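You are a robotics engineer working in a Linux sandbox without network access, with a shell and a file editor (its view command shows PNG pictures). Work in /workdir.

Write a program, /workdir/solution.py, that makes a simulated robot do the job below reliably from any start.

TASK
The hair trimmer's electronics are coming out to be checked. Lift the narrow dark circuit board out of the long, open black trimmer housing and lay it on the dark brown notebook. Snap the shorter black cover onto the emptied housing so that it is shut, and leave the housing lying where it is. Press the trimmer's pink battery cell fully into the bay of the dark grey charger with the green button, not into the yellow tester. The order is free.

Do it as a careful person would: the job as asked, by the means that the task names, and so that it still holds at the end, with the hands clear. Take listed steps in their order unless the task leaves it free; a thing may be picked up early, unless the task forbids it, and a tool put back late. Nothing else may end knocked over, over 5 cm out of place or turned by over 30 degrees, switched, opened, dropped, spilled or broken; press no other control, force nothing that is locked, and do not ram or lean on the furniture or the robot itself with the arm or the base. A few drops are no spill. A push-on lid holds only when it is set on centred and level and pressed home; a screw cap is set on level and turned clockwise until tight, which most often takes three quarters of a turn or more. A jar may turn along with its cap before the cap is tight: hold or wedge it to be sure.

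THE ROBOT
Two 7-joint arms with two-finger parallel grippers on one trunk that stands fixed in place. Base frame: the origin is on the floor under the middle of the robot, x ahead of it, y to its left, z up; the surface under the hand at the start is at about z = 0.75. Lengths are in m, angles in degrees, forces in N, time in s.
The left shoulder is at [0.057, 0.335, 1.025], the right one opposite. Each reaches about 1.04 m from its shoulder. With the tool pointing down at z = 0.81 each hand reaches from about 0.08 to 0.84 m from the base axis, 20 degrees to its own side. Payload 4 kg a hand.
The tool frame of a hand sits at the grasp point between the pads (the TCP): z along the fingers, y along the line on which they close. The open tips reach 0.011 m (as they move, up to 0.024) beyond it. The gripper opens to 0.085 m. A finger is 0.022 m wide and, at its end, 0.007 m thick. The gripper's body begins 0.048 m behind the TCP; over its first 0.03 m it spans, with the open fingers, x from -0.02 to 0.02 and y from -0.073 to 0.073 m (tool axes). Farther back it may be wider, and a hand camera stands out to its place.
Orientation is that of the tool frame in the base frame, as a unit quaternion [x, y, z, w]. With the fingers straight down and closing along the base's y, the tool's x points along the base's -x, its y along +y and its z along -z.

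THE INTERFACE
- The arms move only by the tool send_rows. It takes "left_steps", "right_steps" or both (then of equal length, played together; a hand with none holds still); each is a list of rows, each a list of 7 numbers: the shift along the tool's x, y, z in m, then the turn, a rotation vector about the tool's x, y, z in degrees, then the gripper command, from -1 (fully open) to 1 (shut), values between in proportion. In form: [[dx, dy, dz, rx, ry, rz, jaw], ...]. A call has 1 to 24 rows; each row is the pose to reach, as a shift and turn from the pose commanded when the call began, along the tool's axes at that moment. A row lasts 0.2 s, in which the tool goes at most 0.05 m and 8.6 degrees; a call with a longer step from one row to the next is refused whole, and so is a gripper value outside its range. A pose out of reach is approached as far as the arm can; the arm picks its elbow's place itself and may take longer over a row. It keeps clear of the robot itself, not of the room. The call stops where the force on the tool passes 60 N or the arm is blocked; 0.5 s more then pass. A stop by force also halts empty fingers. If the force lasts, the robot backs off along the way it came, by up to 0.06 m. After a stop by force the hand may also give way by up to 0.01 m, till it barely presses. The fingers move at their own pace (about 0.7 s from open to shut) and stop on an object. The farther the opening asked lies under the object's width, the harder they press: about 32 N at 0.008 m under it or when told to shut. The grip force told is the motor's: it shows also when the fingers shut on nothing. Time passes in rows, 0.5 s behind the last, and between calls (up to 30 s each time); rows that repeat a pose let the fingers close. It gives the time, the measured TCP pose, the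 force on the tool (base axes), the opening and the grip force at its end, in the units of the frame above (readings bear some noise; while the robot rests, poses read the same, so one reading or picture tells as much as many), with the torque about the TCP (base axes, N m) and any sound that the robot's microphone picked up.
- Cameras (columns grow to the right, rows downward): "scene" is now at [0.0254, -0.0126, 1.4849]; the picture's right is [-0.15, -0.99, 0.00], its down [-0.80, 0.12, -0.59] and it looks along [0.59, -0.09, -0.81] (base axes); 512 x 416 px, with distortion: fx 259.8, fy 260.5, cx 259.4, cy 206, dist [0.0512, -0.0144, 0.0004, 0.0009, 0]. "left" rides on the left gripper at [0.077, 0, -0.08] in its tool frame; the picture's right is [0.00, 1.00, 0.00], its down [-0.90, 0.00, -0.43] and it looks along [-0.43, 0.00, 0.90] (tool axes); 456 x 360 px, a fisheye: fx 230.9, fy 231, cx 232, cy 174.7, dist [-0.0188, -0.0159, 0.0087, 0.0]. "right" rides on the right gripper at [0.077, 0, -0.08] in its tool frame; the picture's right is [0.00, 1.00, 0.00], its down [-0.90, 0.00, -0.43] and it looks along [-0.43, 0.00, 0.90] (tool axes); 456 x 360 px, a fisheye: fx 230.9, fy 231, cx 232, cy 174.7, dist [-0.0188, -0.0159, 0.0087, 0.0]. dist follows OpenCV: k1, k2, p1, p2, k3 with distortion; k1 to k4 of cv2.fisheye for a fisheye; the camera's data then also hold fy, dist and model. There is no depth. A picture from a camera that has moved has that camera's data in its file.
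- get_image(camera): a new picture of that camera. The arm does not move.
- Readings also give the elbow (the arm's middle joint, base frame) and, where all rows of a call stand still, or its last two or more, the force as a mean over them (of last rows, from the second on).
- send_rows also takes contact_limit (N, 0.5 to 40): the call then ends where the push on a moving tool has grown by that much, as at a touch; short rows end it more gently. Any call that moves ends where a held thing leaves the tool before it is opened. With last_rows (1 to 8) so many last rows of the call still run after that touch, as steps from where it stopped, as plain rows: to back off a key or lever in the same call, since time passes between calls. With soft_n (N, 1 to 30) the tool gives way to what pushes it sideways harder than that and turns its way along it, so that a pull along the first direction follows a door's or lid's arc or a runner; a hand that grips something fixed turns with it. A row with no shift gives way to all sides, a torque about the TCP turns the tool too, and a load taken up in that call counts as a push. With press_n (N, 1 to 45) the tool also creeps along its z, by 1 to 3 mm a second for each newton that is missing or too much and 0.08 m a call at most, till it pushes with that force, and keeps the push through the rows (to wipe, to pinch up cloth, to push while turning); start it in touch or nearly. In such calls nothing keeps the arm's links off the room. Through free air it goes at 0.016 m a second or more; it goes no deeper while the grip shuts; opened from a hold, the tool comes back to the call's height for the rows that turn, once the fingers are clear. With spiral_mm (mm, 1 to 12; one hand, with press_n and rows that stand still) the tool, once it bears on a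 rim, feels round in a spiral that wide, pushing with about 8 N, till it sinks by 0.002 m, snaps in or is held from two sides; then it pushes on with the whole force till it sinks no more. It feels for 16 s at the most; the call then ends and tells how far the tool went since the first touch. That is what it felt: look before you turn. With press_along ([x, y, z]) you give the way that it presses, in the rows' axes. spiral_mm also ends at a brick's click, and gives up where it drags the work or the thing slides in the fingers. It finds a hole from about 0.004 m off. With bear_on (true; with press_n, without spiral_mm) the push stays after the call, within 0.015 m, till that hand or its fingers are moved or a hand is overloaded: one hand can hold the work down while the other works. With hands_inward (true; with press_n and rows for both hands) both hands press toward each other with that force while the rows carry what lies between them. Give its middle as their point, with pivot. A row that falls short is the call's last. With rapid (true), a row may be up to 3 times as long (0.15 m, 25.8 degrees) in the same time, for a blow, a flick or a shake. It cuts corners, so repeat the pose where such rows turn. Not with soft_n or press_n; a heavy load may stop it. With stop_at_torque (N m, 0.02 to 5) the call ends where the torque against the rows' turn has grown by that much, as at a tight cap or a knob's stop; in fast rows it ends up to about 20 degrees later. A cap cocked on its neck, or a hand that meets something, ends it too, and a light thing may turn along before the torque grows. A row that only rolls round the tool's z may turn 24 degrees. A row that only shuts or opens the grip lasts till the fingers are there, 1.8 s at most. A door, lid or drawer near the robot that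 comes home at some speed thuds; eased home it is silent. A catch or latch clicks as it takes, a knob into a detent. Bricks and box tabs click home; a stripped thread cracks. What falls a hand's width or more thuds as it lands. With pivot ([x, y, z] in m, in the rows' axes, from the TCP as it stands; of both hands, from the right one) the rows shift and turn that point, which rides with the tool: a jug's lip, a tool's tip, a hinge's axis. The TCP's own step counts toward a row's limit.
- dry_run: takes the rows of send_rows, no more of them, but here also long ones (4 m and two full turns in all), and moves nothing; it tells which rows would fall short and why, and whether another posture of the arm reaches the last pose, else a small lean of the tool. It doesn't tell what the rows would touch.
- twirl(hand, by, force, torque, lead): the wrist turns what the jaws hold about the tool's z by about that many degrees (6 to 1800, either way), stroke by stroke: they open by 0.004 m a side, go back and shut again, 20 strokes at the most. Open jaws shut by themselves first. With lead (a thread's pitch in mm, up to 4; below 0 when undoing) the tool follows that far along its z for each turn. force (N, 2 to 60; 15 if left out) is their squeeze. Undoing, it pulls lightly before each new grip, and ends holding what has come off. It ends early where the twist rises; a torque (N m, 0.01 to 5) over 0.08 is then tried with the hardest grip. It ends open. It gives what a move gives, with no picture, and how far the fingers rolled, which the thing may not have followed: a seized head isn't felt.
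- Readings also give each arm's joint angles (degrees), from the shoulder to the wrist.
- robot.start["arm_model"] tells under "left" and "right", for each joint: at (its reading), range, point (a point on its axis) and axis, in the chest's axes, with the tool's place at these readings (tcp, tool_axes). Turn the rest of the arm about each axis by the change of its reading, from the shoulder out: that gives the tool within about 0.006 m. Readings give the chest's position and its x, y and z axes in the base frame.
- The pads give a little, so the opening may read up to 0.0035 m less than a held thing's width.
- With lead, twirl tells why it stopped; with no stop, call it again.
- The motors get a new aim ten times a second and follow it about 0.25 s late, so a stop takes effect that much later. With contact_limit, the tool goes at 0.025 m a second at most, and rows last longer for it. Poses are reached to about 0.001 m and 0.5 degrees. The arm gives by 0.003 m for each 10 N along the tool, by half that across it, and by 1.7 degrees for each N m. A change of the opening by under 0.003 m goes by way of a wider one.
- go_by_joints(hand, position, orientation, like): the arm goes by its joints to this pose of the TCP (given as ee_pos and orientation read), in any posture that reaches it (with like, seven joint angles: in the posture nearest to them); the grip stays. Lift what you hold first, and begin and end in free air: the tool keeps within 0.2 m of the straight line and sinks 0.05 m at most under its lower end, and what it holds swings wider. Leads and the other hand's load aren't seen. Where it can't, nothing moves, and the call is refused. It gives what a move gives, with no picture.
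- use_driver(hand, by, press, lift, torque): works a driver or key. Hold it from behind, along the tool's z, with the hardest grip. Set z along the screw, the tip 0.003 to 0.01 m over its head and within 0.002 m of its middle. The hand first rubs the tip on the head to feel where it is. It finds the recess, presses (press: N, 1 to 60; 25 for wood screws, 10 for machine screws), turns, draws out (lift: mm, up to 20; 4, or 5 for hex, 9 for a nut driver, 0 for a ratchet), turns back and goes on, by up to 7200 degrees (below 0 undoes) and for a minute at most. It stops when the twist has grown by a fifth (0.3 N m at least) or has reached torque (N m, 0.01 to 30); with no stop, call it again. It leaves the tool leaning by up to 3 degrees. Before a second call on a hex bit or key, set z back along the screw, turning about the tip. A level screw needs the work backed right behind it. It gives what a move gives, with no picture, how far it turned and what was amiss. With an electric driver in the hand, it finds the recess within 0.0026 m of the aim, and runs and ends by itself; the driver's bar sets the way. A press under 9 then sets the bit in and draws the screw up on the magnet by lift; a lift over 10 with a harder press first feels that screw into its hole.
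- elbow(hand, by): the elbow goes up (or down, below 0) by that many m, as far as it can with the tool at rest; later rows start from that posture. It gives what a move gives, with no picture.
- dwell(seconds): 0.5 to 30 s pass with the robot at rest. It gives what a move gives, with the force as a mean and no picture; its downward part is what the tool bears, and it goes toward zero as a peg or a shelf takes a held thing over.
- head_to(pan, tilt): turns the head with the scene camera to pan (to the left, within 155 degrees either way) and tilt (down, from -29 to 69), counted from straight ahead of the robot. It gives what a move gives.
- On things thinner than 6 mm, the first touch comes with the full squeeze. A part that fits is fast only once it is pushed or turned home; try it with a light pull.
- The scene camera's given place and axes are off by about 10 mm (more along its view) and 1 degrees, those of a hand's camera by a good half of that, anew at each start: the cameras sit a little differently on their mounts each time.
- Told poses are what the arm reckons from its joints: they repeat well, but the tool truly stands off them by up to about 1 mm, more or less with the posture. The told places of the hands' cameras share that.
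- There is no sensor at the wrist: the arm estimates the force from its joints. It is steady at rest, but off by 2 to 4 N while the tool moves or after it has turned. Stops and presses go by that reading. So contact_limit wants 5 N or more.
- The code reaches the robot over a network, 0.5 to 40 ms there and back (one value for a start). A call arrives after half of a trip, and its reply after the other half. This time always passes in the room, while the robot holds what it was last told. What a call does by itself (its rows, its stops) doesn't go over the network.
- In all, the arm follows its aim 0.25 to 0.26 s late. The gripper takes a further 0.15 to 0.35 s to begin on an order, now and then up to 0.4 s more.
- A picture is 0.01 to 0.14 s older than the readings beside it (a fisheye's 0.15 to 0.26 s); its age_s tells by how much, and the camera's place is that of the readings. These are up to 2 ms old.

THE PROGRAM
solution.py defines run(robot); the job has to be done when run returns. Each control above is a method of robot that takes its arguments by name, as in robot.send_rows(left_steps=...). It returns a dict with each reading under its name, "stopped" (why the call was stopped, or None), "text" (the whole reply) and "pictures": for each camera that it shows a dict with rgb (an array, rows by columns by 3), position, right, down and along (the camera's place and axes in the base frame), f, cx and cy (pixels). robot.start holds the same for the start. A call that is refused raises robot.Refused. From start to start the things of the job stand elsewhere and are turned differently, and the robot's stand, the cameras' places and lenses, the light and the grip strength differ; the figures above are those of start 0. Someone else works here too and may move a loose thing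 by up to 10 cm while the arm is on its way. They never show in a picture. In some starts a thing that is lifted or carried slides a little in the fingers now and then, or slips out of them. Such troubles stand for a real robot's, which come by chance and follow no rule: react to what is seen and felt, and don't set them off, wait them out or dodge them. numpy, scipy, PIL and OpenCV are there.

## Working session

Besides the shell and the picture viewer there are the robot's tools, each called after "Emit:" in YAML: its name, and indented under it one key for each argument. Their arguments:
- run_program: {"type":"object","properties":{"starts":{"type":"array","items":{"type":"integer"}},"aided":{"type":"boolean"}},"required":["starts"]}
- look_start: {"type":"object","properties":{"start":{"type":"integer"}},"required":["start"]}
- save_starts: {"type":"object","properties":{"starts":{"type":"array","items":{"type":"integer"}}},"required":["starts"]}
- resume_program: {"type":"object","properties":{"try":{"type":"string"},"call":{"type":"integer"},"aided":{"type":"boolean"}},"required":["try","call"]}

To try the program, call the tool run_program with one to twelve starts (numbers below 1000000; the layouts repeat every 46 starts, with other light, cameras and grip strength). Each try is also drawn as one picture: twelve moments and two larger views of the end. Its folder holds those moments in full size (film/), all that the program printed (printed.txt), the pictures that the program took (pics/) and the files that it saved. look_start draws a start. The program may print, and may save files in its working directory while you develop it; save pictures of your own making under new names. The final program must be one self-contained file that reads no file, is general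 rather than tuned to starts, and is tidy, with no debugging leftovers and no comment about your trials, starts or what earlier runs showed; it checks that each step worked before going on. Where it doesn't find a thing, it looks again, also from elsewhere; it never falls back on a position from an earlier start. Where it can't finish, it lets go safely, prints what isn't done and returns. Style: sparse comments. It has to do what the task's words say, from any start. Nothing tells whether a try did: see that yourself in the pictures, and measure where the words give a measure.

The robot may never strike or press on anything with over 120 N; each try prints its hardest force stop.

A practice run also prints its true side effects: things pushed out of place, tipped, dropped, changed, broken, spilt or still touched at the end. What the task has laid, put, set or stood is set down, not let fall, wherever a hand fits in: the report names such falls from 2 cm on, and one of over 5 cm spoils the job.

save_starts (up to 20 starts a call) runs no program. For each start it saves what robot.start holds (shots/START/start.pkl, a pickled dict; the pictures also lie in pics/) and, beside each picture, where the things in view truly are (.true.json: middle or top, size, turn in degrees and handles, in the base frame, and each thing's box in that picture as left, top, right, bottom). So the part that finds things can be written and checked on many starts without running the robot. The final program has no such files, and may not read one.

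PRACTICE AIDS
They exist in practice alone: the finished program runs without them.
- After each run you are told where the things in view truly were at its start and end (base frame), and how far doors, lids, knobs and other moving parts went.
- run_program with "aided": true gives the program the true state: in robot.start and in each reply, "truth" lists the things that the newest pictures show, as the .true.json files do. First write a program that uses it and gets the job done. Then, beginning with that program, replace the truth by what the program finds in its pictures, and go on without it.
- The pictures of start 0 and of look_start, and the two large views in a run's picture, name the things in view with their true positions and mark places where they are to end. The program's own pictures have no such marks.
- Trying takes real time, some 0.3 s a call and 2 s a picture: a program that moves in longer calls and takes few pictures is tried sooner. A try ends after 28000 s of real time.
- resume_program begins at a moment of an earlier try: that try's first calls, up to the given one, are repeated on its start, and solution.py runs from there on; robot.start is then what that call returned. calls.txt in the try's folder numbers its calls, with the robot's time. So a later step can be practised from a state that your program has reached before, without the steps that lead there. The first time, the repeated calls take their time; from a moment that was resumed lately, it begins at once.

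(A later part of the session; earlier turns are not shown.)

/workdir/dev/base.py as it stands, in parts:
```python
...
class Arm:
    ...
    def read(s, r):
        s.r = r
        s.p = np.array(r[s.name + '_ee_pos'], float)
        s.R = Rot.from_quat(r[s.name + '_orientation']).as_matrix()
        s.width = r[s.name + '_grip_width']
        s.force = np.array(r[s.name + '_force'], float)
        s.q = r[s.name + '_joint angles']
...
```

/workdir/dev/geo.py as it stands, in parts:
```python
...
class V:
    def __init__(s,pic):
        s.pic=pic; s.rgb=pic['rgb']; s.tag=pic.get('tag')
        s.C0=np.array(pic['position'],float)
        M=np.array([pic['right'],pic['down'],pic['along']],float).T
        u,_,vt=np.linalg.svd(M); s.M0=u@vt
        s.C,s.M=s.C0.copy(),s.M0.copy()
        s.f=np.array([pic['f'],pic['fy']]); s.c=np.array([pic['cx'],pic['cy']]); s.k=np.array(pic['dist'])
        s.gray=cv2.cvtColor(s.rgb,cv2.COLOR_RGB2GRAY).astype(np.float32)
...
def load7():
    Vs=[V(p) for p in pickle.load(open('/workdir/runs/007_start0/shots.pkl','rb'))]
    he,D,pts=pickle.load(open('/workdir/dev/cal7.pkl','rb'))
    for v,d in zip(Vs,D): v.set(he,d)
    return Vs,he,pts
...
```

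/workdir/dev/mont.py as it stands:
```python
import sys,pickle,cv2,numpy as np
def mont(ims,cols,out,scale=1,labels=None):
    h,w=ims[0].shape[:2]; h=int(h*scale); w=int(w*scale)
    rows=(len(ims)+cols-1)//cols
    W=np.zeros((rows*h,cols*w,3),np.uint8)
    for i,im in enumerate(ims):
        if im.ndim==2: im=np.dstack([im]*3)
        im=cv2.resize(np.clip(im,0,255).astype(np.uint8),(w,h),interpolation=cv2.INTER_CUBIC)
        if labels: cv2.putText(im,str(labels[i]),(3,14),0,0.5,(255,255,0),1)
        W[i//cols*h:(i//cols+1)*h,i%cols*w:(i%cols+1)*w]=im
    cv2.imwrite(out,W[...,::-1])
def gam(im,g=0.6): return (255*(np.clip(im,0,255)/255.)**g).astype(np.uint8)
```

```bash
cd /workdir && mkdir -p src
cat > src/a_geom.py <<'E'
"""Board onto the notebook, cover onto the housing, cell into the charger."""
import cv2
import numpy as np
from scipy.spatial.transform import Rotation

MM = 0.001
TABLE = 0.75
X, Y, Z = np.eye(3)


class Trouble(Exception):
    """A step did not work out; it may be tried again."""


# ---------------------------------------------------------------- geometry

def turn(vector):
    return Rotation.from_rotvec(vector).as_matrix()


def about(axis, degrees):
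    return turn(np.radians(degrees) * axis)


def turn_of(matrix):
    return Rotation.from_matrix(matrix).as_rotvec()


def unit(v):
    return v / (np.linalg.norm(v, axis=-1, keepdims=True) + 1e-12)


def wrap(degrees):
    return (degrees + 180) % 360 - 180


class Pose:
    def __init__(self, p, R=np.eye(3)):
        self.p, self.R = np.array(p, float), np.array(R, float)

    def __matmul__(self, other):
        return Pose(self(other.p), self.R @ other.R)

    def __call__(self, points):
        return np.asarray(points) @ self.R.T + self.p

    def inverse(self):
        return Pose(-self.p @ self.R, self.R.T)

    def shifted(self, by):
        return Pose(self.p + by, self.R)

    def gap(self, other):
        """Distance (m) and angle (degrees) to another pose."""
        return np.linalg.norm(self.p - other.p), np.degrees(np.linalg.norm(turn_of(self.R.T @ other.R)))

    @property
    def yaw(self):
        R = self.R
        if R[2, 2] < 0:
            R = R * [-1, 1, -1]
        return np.degrees(np.arctan2(R[1, 0] - R[0, 1], R[0, 0] + R[1, 1]))

    @property
    def tilt(self):
        return np.degrees(np.arccos(min(1, abs(self.R[2, 2]))))


def local(x=0, y=0, z=0, yaw=0, pitch=0):
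    """A pose given in mm and degrees."""
    return Pose(np.array([x, y, z]) * MM, about(Z, yaw) @ about(Y, pitch))


FINGERS_DOWN = Pose([0, 0, 0], np.diag([-1, 1, -1]))


def tip_reach(width):
    """How far the finger tips stand beyond the TCP at this opening."""
    sine = 0.643 - (0.085 - width) / 0.114
    return 0.011 + 0.057 * (np.sqrt(1 - sine ** 2) - 0.766)


E
cat > src/b_vision.py <<'E'
# ---------------------------------------------------------------- pictures

class Mount:
    """How a hand camera really sits, against what the robot tells."""

    def __init__(self):
        self.offset = Pose([0, 0, 0])
        self.known = False


class View:
    def __init__(self, picture, mount, tool, opening):
        self.rgb = picture["rgb"].astype(np.float32)
        self.mount, self.tool, self.opening = mount, tool, opening
        u, _, vt = np.linalg.svd(np.array([picture["right"], picture["down"], picture["along"]], float).T)
        self.told = Pose(picture["position"], u @ vt)
        self.focal = np.array([picture["f"], picture.get("fy", picture["f"])])
        self.centre = np.array([picture["cx"], picture["cy"]])
        self.lens = np.append(np.asarray(picture["dist"])[3::-1], 1)
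        red, green, blue = self.rgb.transpose(2, 0, 1)
        grey = 0.3 * red + 0.5 * green + 0.2 * blue
        self.layers = {"dark": -grey, "light": grey, "pink": (red + blue) / 2 - green,
                       "green": green - (red + blue) / 2, "warm": red - blue}
        self.clear = self.clear_of_fingers()

    @property
    def camera(self):
        return self.told @ self.mount.offset

    def pixels(self, seen):
        radius = np.hypot(seen[..., 0], seen[..., 1]) + 1e-12
        angle = np.arctan2(radius, seen[..., 2])
        scale = angle * np.polyval(self.lens, np.minimum(angle, 1.3) ** 2) / radius
        return seen[..., :2] * scale[..., None] * self.focal + self.centre

    def project(self, points):
        return self.pixels(self.camera.inverse()(points))

    def clear_of_fingers(self):
        mask = np.zeros(self.rgb.shape[:2], np.uint8)
        cv2.circle(mask, tuple(int(c) for c in self.centre), int(self.focal[0]), 1, -1)
        mask[:3] = mask[-25:] = mask[:, :3] = mask[:, -3:] = 0
        inner, tip = self.opening / 2 / MM, tip_reach(self.opening) / MM
        pad = [(11.5, inner, tip), (11.5, inner + 8, tip), (7.5, inner + 15, tip - 8),
               (11.5, inner, tip - 38), (7.5, inner + 15, tip - 38)]
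        links = [(20, inner + 3, tip - 40), (20, inner + 16, tip - 38), (14, inner + 34, tip - 46),
                 (20, 10, -58), (14, 65, -58)]
        for part in (pad, links):
            for side in (1, -1):
                corners = np.array([(s * x, side * y, z) for x, y, z in part for s in (1, -1)]) * MM
                outline = cv2.convexHull(self.project(self.tool(corners)).astype(np.int32))
                cv2.fillConvexPoly(mask, outline, 0)
        size = 5 if self.mount.known else 31
        return cv2.erode(mask, np.ones((size, size), np.uint8)).astype(np.float32)

    def sample(self, image, pixels):
        pixels = pixels.astype(np.float32)
        return cv2.remap(image, pixels[..., 0], pixels[..., 1], cv2.INTER_LINEAR)

    def patch(self, pose, xs, ys):
        """Colours, and whether they are in sight, on a grid (mm) in the xy plane of pose."""
        grid = np.stack([*np.meshgrid(xs, ys), np.zeros((len(ys), len(xs)))], -1) * MM
        pixels = self.project(pose(grid))
        return self.sample(self.rgb, pixels), self.sample(self.clear, pixels) > 0.99


# ---------------------------------------------------------------- outlines of the things (mm)

class Edge:
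    """Points of an outline, with the thing to their left; layer is what is high on the thing's side."""

    def __init__(self, points, layer="dark", shown=None, outward=None):
        points = np.asarray(points, float)
        self.points, self.layer, self.shown = points * MM, layer, shown
        self.along = unit(np.gradient(points, axis=0))
        self.outward = np.cross(self.along, Z) if outward is None else np.broadcast_to(outward, points.shape)

    def visible(self, eye):
        # A wall's upper edge stands against the ground when seen from behind, its lower edge from the front.
        facing = np.sum(unit(eye - self.points) * self.outward, axis=1)
        return {None: facing < 2, "upper": facing < 0.02, "lower": facing > 0.15}[self.shown]


def line(start, end, step=2.0, **options):
    count = max(3, int(np.linalg.norm(np.subtract(end, start)) / step) + 1)
    return Edge(np.linspace(start, end, count), **options)


def circle(x, y, z, radius, count=20, **options):
    a = np.linspace(0, 2 * np.pi, count, endpoint=False)
    return Edge(np.c_[x + radius * np.cos(a), y + radius * np.sin(a), np.full(count, z)], **options)


def rectangle(x0, x1, y0, y1, z, corner=1.0, **options):
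    c = corner
    return [line((x0 + c, y0, z), (x1 - c, y0, z), **options), line((x1, y0 + c, z), (x1, y1 - c, z), **options),
            line((x1 - c, y1, z), (x0 + c, y1, z), **options), line((x0, y1 - c, z), (x0, y0 + c, z), **options)]


def flanks(x0, x1, half_width, height, **options):
    x = np.linspace(x0, x1, int((x1 - x0) / 2.5))
    right = np.c_[x, -np.polyval(half_width, x), np.polyval(height, x)]
    return [Edge(right, **options), Edge(right[::-1] * [1, -1, 1], **options)]


E
cat > src/c_fit.py <<'E'
# ---------------------------------------------------------------- fitting outlines to pictures

def trace(view, pose, model, reach):
    """Looks for each edge of the model within reach (pixels) of where the pose puts it."""
    eye = pose.inverse()(view.camera.p)
    steps = np.arange(-reach - 2, reach + 2.01, 0.5)
    found = []
    for edge in model(eye) if callable(model) else model:
        at = view.project(pose(edge.points))
        keep = edge.visible(eye) & (view.sample(view.clear, at[None])[0] > 0.99)
        if not keep.any():
            continue
        points, at = edge.points[keep], at[keep]
        along = unit(view.project(pose(points + 1e-4 * edge.along[keep])) - at)
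        normal = along[:, ::-1] * [1, -1]
        outward = view.project(pose(points + 1e-4 * edge.outward[keep])) - at
        normal *= np.sign(np.sum(normal * outward, axis=1))[:, None]
        probes = at[:, None] + steps[:, None] * normal[:, None]
        profile = sum(view.sample(view.layers[edge.layer], probes + s * along[:, None]) for s in (-1, 0, 1)) / 3
        profile = cv2.GaussianBlur(profile, (7, 1), 1.0)
        fall = profile[:, :-2] - profile[:, 2:]
        score = fall * np.exp(-0.5 * (steps[1:-1] / reach) ** 2)
        if edge.layer == "dark":
            score = score / (20 - profile[:, 1:-1])
        peak = (fall[:, 1:-1] >= fall[:, :-2]) & (fall[:, 1:-1] > fall[:, 2:])
        score = np.where(peak, score[:, 1:-1], -1)
        rows, best = np.arange(len(points)), score.argmax(axis=1) + 1
        a, b, c = fall[rows, best - 1], fall[rows, best], fall[rows, best + 1]
        offset = steps[best + 1] + 0.25 * (a - c) / np.minimum(a - 2 * b + c, -1e-6)
        weight = np.clip((b - 2.5) / 8, 0, 1) * (score.max(axis=1) > 0)
        found.append(np.c_[points, at + np.clip(offset, -reach - 2, reach + 2)[:, None] * normal, normal, weight])
    return np.vstack(found) if found else np.zeros((0, 8))


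class Fit:
    """Pose of a thing from one or more views.

    spread: how far the pose may leave the guess, in mm and degrees along and about the axes of frame.
    """

    def __init__(self, views, model, guess, spread, frame=None, reaches=(8, 5, 3, 2)):
        self.views, self.model, self.guess = views, model, guess
        self.frame = np.eye(3) if frame is None else frame
        self.spread = np.r_[np.array(spread[:3]) * MM, np.radians(spread[3:])] + 1e-7
        self.pose, self.swell = guess, 0.0
        self.shifts = np.zeros((len(views), 3))
        self.refine(reaches)

    def refine(self, reaches, calibrate=False):
        for reach in reaches:
            self.traces = [trace(view, self.pose.shifted(shift), self.model, reach)
                           for view, shift in zip(self.views, self.shifts)]
            self.solve([max(0.35, reach * k) for k in (0.5, 0.3, 0.2, 0.15)], calibrate)

    def solve(self, scales, calibrate=False):
        # Unknowns: the pose, the camera's mount, a swelling of all outlines, and a small shift of each view.
        count, mount = len(self.views), self.views[0].mount
        loose = np.r_[[0.008] * 3, [0.02] * 3] if calibrate else np.full(6, 1e-8)
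        spread = np.r_[self.spread, loose, 0.15, np.full(3 * count, 0.25 * MM if count > 1 else 1e-8)]
        for scale in scales:
            now = np.r_[(self.pose.p - self.guess.p) @ self.frame, turn_of(self.pose.R @ self.guess.R.T) @ self.frame,
                        mount.offset.p * calibrate, turn_of(mount.offset.R) * calibrate, self.swell,
                        self.shifts.ravel()]
            normal, gradient = np.eye(len(now)), now / spread
            self.misses = []
            for i, (view, found) in enumerate(zip(self.views, self.traces)):
                camera, arms = view.camera, found[:, :3] @ self.pose.R.T
                seen = camera.inverse()(arms + self.pose.p + self.shifts[i])
                at = view.pixels(seen)
                miss = np.sum((at - found[:, 3:5]) * found[:, 5:7], axis=1) + self.swell
                slope = np.stack([np.sum((view.pixels(seen + 1e-6 * axis) - at) * found[:, 5:7], axis=1) * 1e6
                                  for axis in np.eye(3)], axis=1)
                push = slope @ camera.R.T
                rows = np.zeros((len(found), len(now)))
                rows[:, :13] = np.c_[push @ self.frame, np.cross(arms, push) @ self.frame, -slope @ mount.offset.R.T,
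                                     np.cross(slope, seen) @ mount.offset.R.T, np.ones(len(found))]
                rows[:, 13 + 3 * i:16 + 3 * i] = push
                rows *= spread
                weight = found[:, 7] / (1 + (miss / scale) ** 2) ** 2 / scale ** 2
                normal += rows.T @ (rows * weight[:, None])
                gradient = gradient + rows.T @ (weight * miss)
                self.misses.append(np.where(found[:, 7] > 0.1, miss, np.inf))
            step = -np.linalg.solve(normal, gradient) * spread
            self.pose = Pose(self.pose.p + self.frame @ step[:3], turn(self.frame @ step[3:6]) @ self.pose.R)
            if calibrate:
                mount.offset = Pose(mount.offset.p + step[6:9], turn(step[9:12]) @ mount.offset.R)
            self.swell += step[12]
            self.shifts += step[13:].reshape(-1, 3)

    @property
    def matches(self):
        """For each view, the share of the outline in sight that was found in its place."""
        return np.array([np.sum(np.abs(miss) < 0.7) / max(len(miss), 25) for miss in self.misses])

    @property
    def match(self):
        return self.matches.mean()


E
cat > dev/lib.py <<'E'
import sys,glob,pickle,json
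sys.path.insert(0,'/workdir/dev')
from mont import *
exec(compile(''.join(open(f).read() for f in sorted(glob.glob('/workdir/src/*.py'))),'sol','exec'))
def save(im,p): cv2.imwrite(p,np.ascontiguousarray(im[...,::-1]))
def mkview(pic,mount): return View(pic,mount,Pose(pic['p'],pic['R']),pic['width'])
def mount0():
    he,D,pts=pickle.load(open('/workdir/dev/cal7.pkl','rb')); m=Mount(); m.offset=Pose(he[:3],turn(he[3:6])); m.known=True; return m
def draw(fit,i=0,k=3,crop=True,mask=False):
    v=fit.views[i]; im=cv2.resize(gam(v.rgb*((0.6+0.4*v.clear[...,None]) if mask else 1),0.55),None,fx=k,fy=k,interpolation=cv2.INTER_CUBIC); t=fit.traces[i]
    if not len(t): return im
    at=v.project(fit.pose(t[:,:3])+fit.shifts[i])
    for a,f,m in zip(at,t,fit.misses[i]):
        cv2.circle(im,tuple(((a+.5)*k*4-2).astype(int)),5,(0,255,0) if abs(m)<0.7 else (255,0,0),-1,cv2.LINE_AA,2)
    if crop:
        c=((at.min(0)+at.max(0))/2*k).astype(int); h=int(np.ptp(at,axis=0).max()*k/2+15*k)
        im=np.pad(im,((h,h),(h,h),(0,0)))[max(c[1],0):max(c[1],0)+2*h,max(c[0],0):max(c[0],0)+2*h]; im=cv2.resize(im,(440,440),interpolation=cv2.INTER_AREA)
    return im
def ps(P): return f"{np.round(P.p*1000,2).tolist()} yaw {P.yaw:.2f} tilt {P.tilt:.2f}"
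E
cat > dev/shape1.py <<'E'
from lib import *
from scipy.optimize import least_squares
import geo
Vs,he,pts=geo.load7()
m=Mount(); m.known=True
views=[]
for v in Vs:
    w=mkview(v.pic,mount0()); w.told=Pose(v.C,v.M); w.mount=m; views.append(w)
def shapefit(vs,make,q0,pose,free,sig=None,reaches=(4,2.5,2,2)):
    # returns params; pose dofs in free are solved too
    q=np.array(q0,float); n=len(q); x=np.r_[q,np.zeros(6)]
    def P(x): return Pose(pose.p+x[n:n+3]*MM*free[:3],turn(np.radians(x[n+3:]*free[3:]))@pose.R)
    for reach in reaches:
        E=make(x[:n]); obs=[]
        for v in vs:
            for k,e in enumerate(E):
                t=trace(v,P(x),[e],reach)
                if len(t): obs.append((v,k,np.linalg.norm(t[:,None,:3]-e.points,axis=2).argmin(1),t))
        def res(x):
            E=make(x[:n]); p=P(x)
            return np.concatenate([np.sum((v.project(p(E[k].points[i]))-t[:,3:5])*t[:,5:7],1)*np.sqrt(t[:,7]) for v,k,i,t in obs]+[(x[:n]-q)*0.02,x[n:]*0.01])
        x=least_squares(res,x,loss='cauchy',f_scale=0.3,diff_step=None,x_scale=1.0,max_nfev=15).x
    r=res(x); print('med',np.median(np.abs(r)).round(3),'q',x[:n].round(3).tolist(),ps(P(x)))
    j=0; by={}
    for v,k,i,t in obs: by.setdefault(k,[]).extend(r[j:j+len(i)]); j+=len(i)
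    print({k:(len(a),float(np.median(a).round(2)),float(np.median(np.abs(a)).round(2))) for k,a in by.items()})
    return x[:n],P(x)
def L(a,b,n,**o): return Edge(np.linspace(a,b,n),**o)
if __name__=='__main__':
    def hous(q):
        return flanks(-64,64,[q[0]/4356,q[1]/66,q[2]],[14],shown='upper')+[L((q[3],-13,q[4]),(q[3],13,q[4]),14,shown='upper'),L((q[5],11,q[6]),(q[5],-11,q[6]),12,shown='upper')]
    q,p=shapefit(views[:21],lambda q:hous([q[0],q[1],q[2],66,14+q[3],q[4],q[5]]),[0,-1.3,16.3,0,-61,12],Pose([0.3708,0.001,0.75],about(Z,90)),np.array([1,1,1,0,0,1]))
    def cov(q):
        return flanks(-42,41,[q[0]/1936,q[1]/44,q[2]],[q[3]],shown='upper')+[L((44,-10,q[4]),(44,10,q[4]),11,shown='upper'),L((q[5],11,q[6]),(q[5],-11,q[6]),12,shown='upper'),L((q[7],10,q[8]),(q[7],-10,q[8]),12,shown='lower'),circle(q[9],q[10],q[11],q[12],layer='light')]
    pose=Pose([0.3205,0.151,0.755],about(Z,90)@about(Y,5))
    q,p=shapefit([views[i] for i in (21,22,23,25,27,29,30,31,33)],cov,[0,-1,16,5,8,-44,8,-44,-2,-29,0.7,9.5,5],pose,np.array([1,1,0,0,0,1]))
    def chg(q):
        x0,x1,y0,y1=q[:4]
        return [L((x0+1,y0,0),(x1-1,y0,0),20),L((x1,y0+1,0),(x1,y1-1,0),9),L((x1-1,y1,0),(x0+1,y1,0),20),L((x0,y1-1,0),(x0,y0+1,0),9),circle(q[4],q[5],q[6],q[7],layer='green'),
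          L((-42,-q[8],q[10]),(42,-q[8],q[10]),20,shown='upper'),L((q[9],-28,q[10]),(q[9],28,q[10]),15,shown='upper'),L((42,q[8],q[10]),(-42,q[8],q[10]),20,shown='upper'),L((-q[9],28,q[10]),(-q[9],-28,q[10]),15,shown='upper')]
    q,p=shapefit(views[39:],chg,[-9.1,34.7,-21.1,-3.6,-30,-12.5,1,6,37,51,-2],Pose([0.606,0.362,0.7745],about(Z,18)),np.array([1,1,1,1,1,1]))
E
cd dev && time python3 shape1.py
```

```text
med 0.319 q [-0.115, -1.664, 16.054, -0.012, -65.894, 6.174] [370.53, 1.19, 751.1] yaw 90.51 tilt 0.00
{0: (717, -0.01, 0.52), 1: (777, 0.07, 0.24), 2: (237, 0.01, 0.24), 3: (153, 0.0, 0.21)}
med 0.124 q [0.047, -0.851, 15.504, 7.853, 10.713, -43.627, 11.224, -43.381, -1.631, -28.653, 1.43, 12.497, 4.828] [320.75, 150.98, 755.0] yaw 90.05 tilt 5.00
{0: (279, 0.0, 0.15), 1: (283, 0.0, 0.13), 3: (74, 0.01, 0.1), 5: (173, -0.0, 0.14), 2: (74, 0.0, 0.06), 4: (12, -0.01, 0.07)}
med 0.107 q [-9.857, 33.887, -20.996, -3.305, -30.053, -12.199, 1.471, 6.012, 37.444, 51.451, -2.066] [606.56, 362.35, 775.34] yaw 17.80 tilt 0.27
{0: (258, -0.0, 0.09), 1: (122, -0.0, 0.11), 2: (280, 0.01, 0.11), 3: (125, 0.0, 0.09), 4: (268, -0.01, 0.15), 5: (185, -0.01, 0.11), 6: (141, -0.01, 0.12), 7: (237, 0.0, 0.11), 8: (156, -0.02, 0.12)}
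real	0m9.073s
user	0m12.873s
sys	0m0.568s
```

```bash
cd /workdir && ls && ls src dev runs && cat src/a_geom.py
```

```text
dev
pics
runs
shots
solution.py
src
start0
dev:
a.png
b.png
ba0.py
base.py
c.png
cal7.pkl
e1.py
e2.py
e3.py
e4.py
e5.py
e6.py
geo.py
lib.py
m0.png
m1.png
m2.png
m3.png
mont.py
shape1.py
summ.py
summ2.py

runs:
002_start1
005_start0
006_start0
007_start0
008_start0
009_start0
010_start0
011_start0
012_start0

src:
a_geom.py
b_vision.py
c_fit.py
"""Board onto the notebook, cover onto the housing, cell into the charger."""
import cv2
import numpy as np
from scipy.spatial.transform import Rotation

MM = 0.001
TABLE = 0.75
X, Y, Z = np.eye(3)


class Trouble(Exception):
    """A step did not work out; it may be tried again."""


# ---------------------------------------------------------------- geometry

def turn(vector):
    return Rotation.from_rotvec(vector).as_matrix()


def about(axis, degrees):
    return turn(np.radians(degrees) * axis)


def turn_of(matrix):
    return Rotation.from_matrix(matrix).as_rotvec()


def unit(v):
    return v / (np.linalg.norm(v, axis=-1, keepdims=True) + 1e-12)


def wrap(degrees):
    return (degrees + 180) % 360 - 180


class Pose:
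    def __init__(self, p, R=np.eye(3)):
        self.p, self.R = np.array(p, float), np.array(R, float)

    def __matmul__(self, other):
        return Pose(self(other.p), self.R @ other.R)

    def __call__(self, points):
        return np.asarray(points) @ self.R.T + self.p

    def inverse(self):
        return Pose(-self.p @ self.R, self.R.T)

    def shifted(self, by):
        return Pose(self.p + by, self.R)

    def gap(self, other):
        """Distance (m) and angle (degrees) to another pose."""
        return np.linalg.norm(self.p - other.p), np.degrees(np.linalg.norm(turn_of(self.R.T @ other.R)))

    @property
    def yaw(self):
        R = self.R
        if R[2, 2] < 0:
            R = R * [-1, 1, -1]
        return np.degrees(np.arctan2(R[1, 0] - R[0, 1], R[0, 0] + R[1, 1]))

    @property
    def tilt(self):
        return np.degrees(np.arccos(min(1, abs(self.R[2, 2]))))


def local(x=0, y=0, z=0, yaw=0, pitch=0):
    """A pose given in mm and degrees."""
    return Pose(np.array([x, y, z]) * MM, about(Z, yaw) @ about(Y, pitch))


FINGERS_DOWN = Pose([0, 0, 0], np.diag([-1, 1, -1]))


def tip_reach(width):
    """How far the finger tips stand beyond the TCP at this opening."""
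    sine = 0.643 - (0.085 - width) / 0.114
    return 0.011 + 0.057 * (np.sqrt(1 - sine ** 2) - 0.766)
```

```bash
cd /workdir && cat src/b_vision.py src/c_fit.py
```

```text
# ---------------------------------------------------------------- pictures

class Mount:
    """How a hand camera really sits, against what the robot tells."""

    def __init__(self):
        self.offset = Pose([0, 0, 0])
        self.known = False


class View:
    def __init__(self, picture, mount, tool, opening):
        self.rgb = picture["rgb"].astype(np.float32)
        self.mount, self.tool, self.opening = mount, tool, opening
        u, _, vt = np.linalg.svd(np.array([picture["right"], picture["down"], picture["along"]], float).T)
        self.told = Pose(picture["position"], u @ vt)
        self.focal = np.array([picture["f"], picture.get("fy", picture["f"])])
        self.centre = np.array([picture["cx"], picture["cy"]])
        self.lens = np.append(np.asarray(picture["dist"])[3::-1], 1)
        red, green, blue = self.rgb.transpose(2, 0, 1)
        grey = 0.3 * red + 0.5 * green + 0.2 * blue
        self.layers = {"dark": -grey, "light": grey, "pink": (red + blue) / 2 - green,
                       "green": green - (red + blue) / 2, "warm": red - blue}
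        self.clear = self.clear_of_fingers()

    @property
    def camera(self):
        return self.told @ self.mount.offset

    def pixels(self, seen):
        radius = np.hypot(seen[..., 0], seen[..., 1]) + 1e-12
        angle = np.arctan2(radius, seen[..., 2])
        scale = angle * np.polyval(self.lens, np.minimum(angle, 1.3) ** 2) / radius
        return seen[..., :2] * scale[..., None] * self.focal + self.centre

    def project(self, points):
        return self.pixels(self.camera.inverse()(points))

    def clear_of_fingers(self):
        mask = np.zeros(self.rgb.shape[:2], np.uint8)
        cv2.circle(mask, tuple(int(c) for c in self.centre), int(self.focal[0]), 1, -1)
        mask[:3] = mask[-25:] = mask[:, :3] = mask[:, -3:] = 0
        inner, tip = self.opening / 2 / MM, tip_reach(self.opening) / MM
        pad = [(11.5, inner, tip), (11.5, inner + 8, tip), (7.5, inner + 15, tip - 8),
               (11.5, inner, tip - 38), (7.5, inner + 15, tip - 38)]
        links = [(20, inner + 3, tip - 40), (20, inner + 16, tip - 38), (14, inner + 34, tip - 46),
                 (20, 10, -58), (14, 65, -58)]
        for part in (pad, links):
            for side in (1, -1):
                corners = np.array([(s * x, side * y, z) for x, y, z in part for s in (1, -1)]) * MM
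                outline = cv2.convexHull(self.project(self.tool(corners)).astype(np.int32))
                cv2.fillConvexPoly(mask, outline, 0)
        size = 5 if self.mount.known else 31
        return cv2.erode(mask, np.ones((size, size), np.uint8)).astype(np.float32)

    def sample(self, image, pixels):
        pixels = pixels.astype(np.float32)
        return cv2.remap(image, pixels[..., 0], pixels[..., 1], cv2.INTER_LINEAR)

    def patch(self, pose, xs, ys):
        """Colours, and whether they are in sight, on a grid (mm) in the xy plane of pose."""
        grid = np.stack([*np.meshgrid(xs, ys), np.zeros((len(ys), len(xs)))], -1) * MM
        pixels = self.project(pose(grid))
        return self.sample(self.rgb, pixels), self.sample(self.clear, pixels) > 0.99


# ---------------------------------------------------------------- outlines of the things (mm)

class Edge:
    """Points of an outline, with the thing to their left; layer is what is high on the thing's side."""

    def __init__(self, points, layer="dark", shown=None, outward=None):
        points = np.asarray(points, float)
        self.points, self.layer, self.shown = points * MM, layer, shown
        self.along = unit(np.gradient(points, axis=0))
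        self.outward = np.cross(self.along, Z) if outward is None else np.broadcast_to(outward, points.shape)

    def visible(self, eye):
        # A wall's upper edge stands against the ground when seen from behind, its lower edge from the front.
        facing = np.sum(unit(eye - self.points) * self.outward, axis=1)
        return {None: facing < 2, "upper": facing < 0.02, "lower": facing > 0.15}[self.shown]


def line(start, end, step=2.0, **options):
    count = max(3, int(np.linalg.norm(np.subtract(end, start)) / step) + 1)
    return Edge(np.linspace(start, end, count), **options)


def circle(x, y, z, radius, count=20, **options):
    a = np.linspace(0, 2 * np.pi, count, endpoint=False)
    return Edge(np.c_[x + radius * np.cos(a), y + radius * np.sin(a), np.full(count, z)], **options)


def rectangle(x0, x1, y0, y1, z, corner=1.0, **options):
    c = corner
    return [line((x0 + c, y0, z), (x1 - c, y0, z), **options), line((x1, y0 + c, z), (x1, y1 - c, z), **options),
            line((x1 - c, y1, z), (x0 + c, y1, z), **options), line((x0, y1 - c, z), (x0, y0 + c, z), **options)]


def flanks(x0, x1, half_width, height, **options):
    x = np.linspace(x0, x1, int((x1 - x0) / 2.5))
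    right = np.c_[x, -np.polyval(half_width, x), np.polyval(height, x)]
    return [Edge(right, **options), Edge(right[::-1] * [1, -1, 1], **options)]


# ---------------------------------------------------------------- fitting outlines to pictures

def trace(view, pose, model, reach):
    """Looks for each edge of the model within reach (pixels) of where the pose puts it."""
    eye = pose.inverse()(view.camera.p)
    steps = np.arange(-reach - 2, reach + 2.01, 0.5)
    found = []
    for edge in model(eye) if callable(model) else model:
        at = view.project(pose(edge.points))
        keep = edge.visible(eye) & (view.sample(view.clear, at[None])[0] > 0.99)
        if not keep.any():
            continue
        points, at = edge.points[keep], at[keep]
        along = unit(view.project(pose(points + 1e-4 * edge.along[keep])) - at)
        normal = along[:, ::-1] * [1, -1]
        outward = view.project(pose(points + 1e-4 * edge.outward[keep])) - at
        normal *= np.sign(np.sum(normal * outward, axis=1))[:, None]
        probes = at[:, None] + steps[:, None] * normal[:, None]
        profile = sum(view.sample(view.layers[edge.layer], probes + s * along[:, None]) for s in (-1, 0, 1)) / 3
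        profile = cv2.GaussianBlur(profile, (7, 1), 1.0)
        fall = profile[:, :-2] - profile[:, 2:]
        score = fall * np.exp(-0.5 * (steps[1:-1] / reach) ** 2)
        if edge.layer == "dark":
            score = score / (20 - profile[:, 1:-1])
        peak = (fall[:, 1:-1] >= fall[:, :-2]) & (fall[:, 1:-1] > fall[:, 2:])
        score = np.where(peak, score[:, 1:-1], -1)
        rows, best = np.arange(len(points)), score.argmax(axis=1) + 1
        a, b, c = fall[rows, best - 1], fall[rows, best], fall[rows, best + 1]
        offset = steps[best + 1] + 0.25 * (a - c) / np.minimum(a - 2 * b + c, -1e-6)
        weight = np.clip((b - 2.5) / 8, 0, 1) * (score.max(axis=1) > 0)
        found.append(np.c_[points, at + np.clip(offset, -reach - 2, reach + 2)[:, None] * normal, normal, weight])
    return np.vstack(found) if found else np.zeros((0, 8))


class Fit:
    """Pose of a thing from one or more views.

    spread: how far the pose may leave the guess, in mm and degrees along and about the axes of frame.
    """

    def __init__(self, views, model, guess, spread, frame=None, reaches=(8, 5, 3, 2)):
        self.views, self.model, self.guess = views, model, guess
        self.frame = np.eye(3) if frame is None else frame
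        self.spread = np.r_[np.array(spread[:3]) * MM, np.radians(spread[3:])] + 1e-7
        self.pose, self.swell = guess, 0.0
        self.shifts = np.zeros((len(views), 3))
        self.refine(reaches)

    def refine(self, reaches, calibrate=False):
        for reach in reaches:
            self.traces = [trace(view, self.pose.shifted(shift), self.model, reach)
                           for view, shift in zip(self.views, self.shifts)]
            self.solve([max(0.35, reach * k) for k in (0.5, 0.3, 0.2, 0.15)], calibrate)

    def solve(self, scales, calibrate=False):
        # Unknowns: the pose, the camera's mount, a swelling of all outlines, and a small shift of each view.
        count, mount = len(self.views), self.views[0].mount
        loose = np.r_[[0.008] * 3, [0.02] * 3] if calibrate else np.full(6, 1e-8)
        spread = np.r_[self.spread, loose, 0.15, np.full(3 * count, 0.25 * MM if count > 1 else 1e-8)]
        for scale in scales:
            now = np.r_[(self.pose.p - self.guess.p) @ self.frame, turn_of(self.pose.R @ self.guess.R.T) @ self.frame,
                        mount.offset.p * calibrate, turn_of(mount.offset.R) * calibrate, self.swell,
                        self.shifts.ravel()]
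            normal, gradient = np.eye(len(now)), now / spread
            self.misses = []
            for i, (view, found) in enumerate(zip(self.views, self.traces)):
                camera, arms = view.camera, found[:, :3] @ self.pose.R.T
                seen = camera.inverse()(arms + self.pose.p + self.shifts[i])
                at = view.pixels(seen)
                miss = np.sum((at - found[:, 3:5]) * found[:, 5:7], axis=1) + self.swell
                slope = np.stack([np.sum((view.pixels(seen + 1e-6 * axis) - at) * found[:, 5:7], axis=1) * 1e6
                                  for axis in np.eye(3)], axis=1)
                push = slope @ camera.R.T
                rows = np.zeros((len(found), len(now)))
                rows[:, :13] = np.c_[push @ self.frame, np.cross(arms, push) @ self.frame, -slope @ mount.offset.R.T,
                                     np.cross(slope, seen) @ mount.offset.R.T, np.ones(len(found))]
                rows[:, 13 + 3 * i:16 + 3 * i] = push
                rows *= spread
                weight = found[:, 7] / (1 + (miss / scale) ** 2) ** 2 / scale ** 2
                normal += rows.T @ (rows * weight[:, None])
                gradient = gradient + rows.T @ (weight * miss)
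                self.misses.append(np.where(found[:, 7] > 0.1, miss, np.inf))
            step = -np.linalg.solve(normal, gradient) * spread
            self.pose = Pose(self.pose.p + self.frame @ step[:3], turn(self.frame @ step[3:6]) @ self.pose.R)
            if calibrate:
                mount.offset = Pose(mount.offset.p + step[6:9], turn(step[9:12]) @ mount.offset.R)
            self.swell += step[12]
            self.shifts += step[13:].reshape(-1, 3)

    @property
    def matches(self):
        """For each view, the share of the outline in sight that was found in its place."""
        return np.array([np.sum(np.abs(miss) < 0.7) / max(len(miss), 25) for miss in self.misses])

    @property
    def match(self):
        return self.matches.mean()
```

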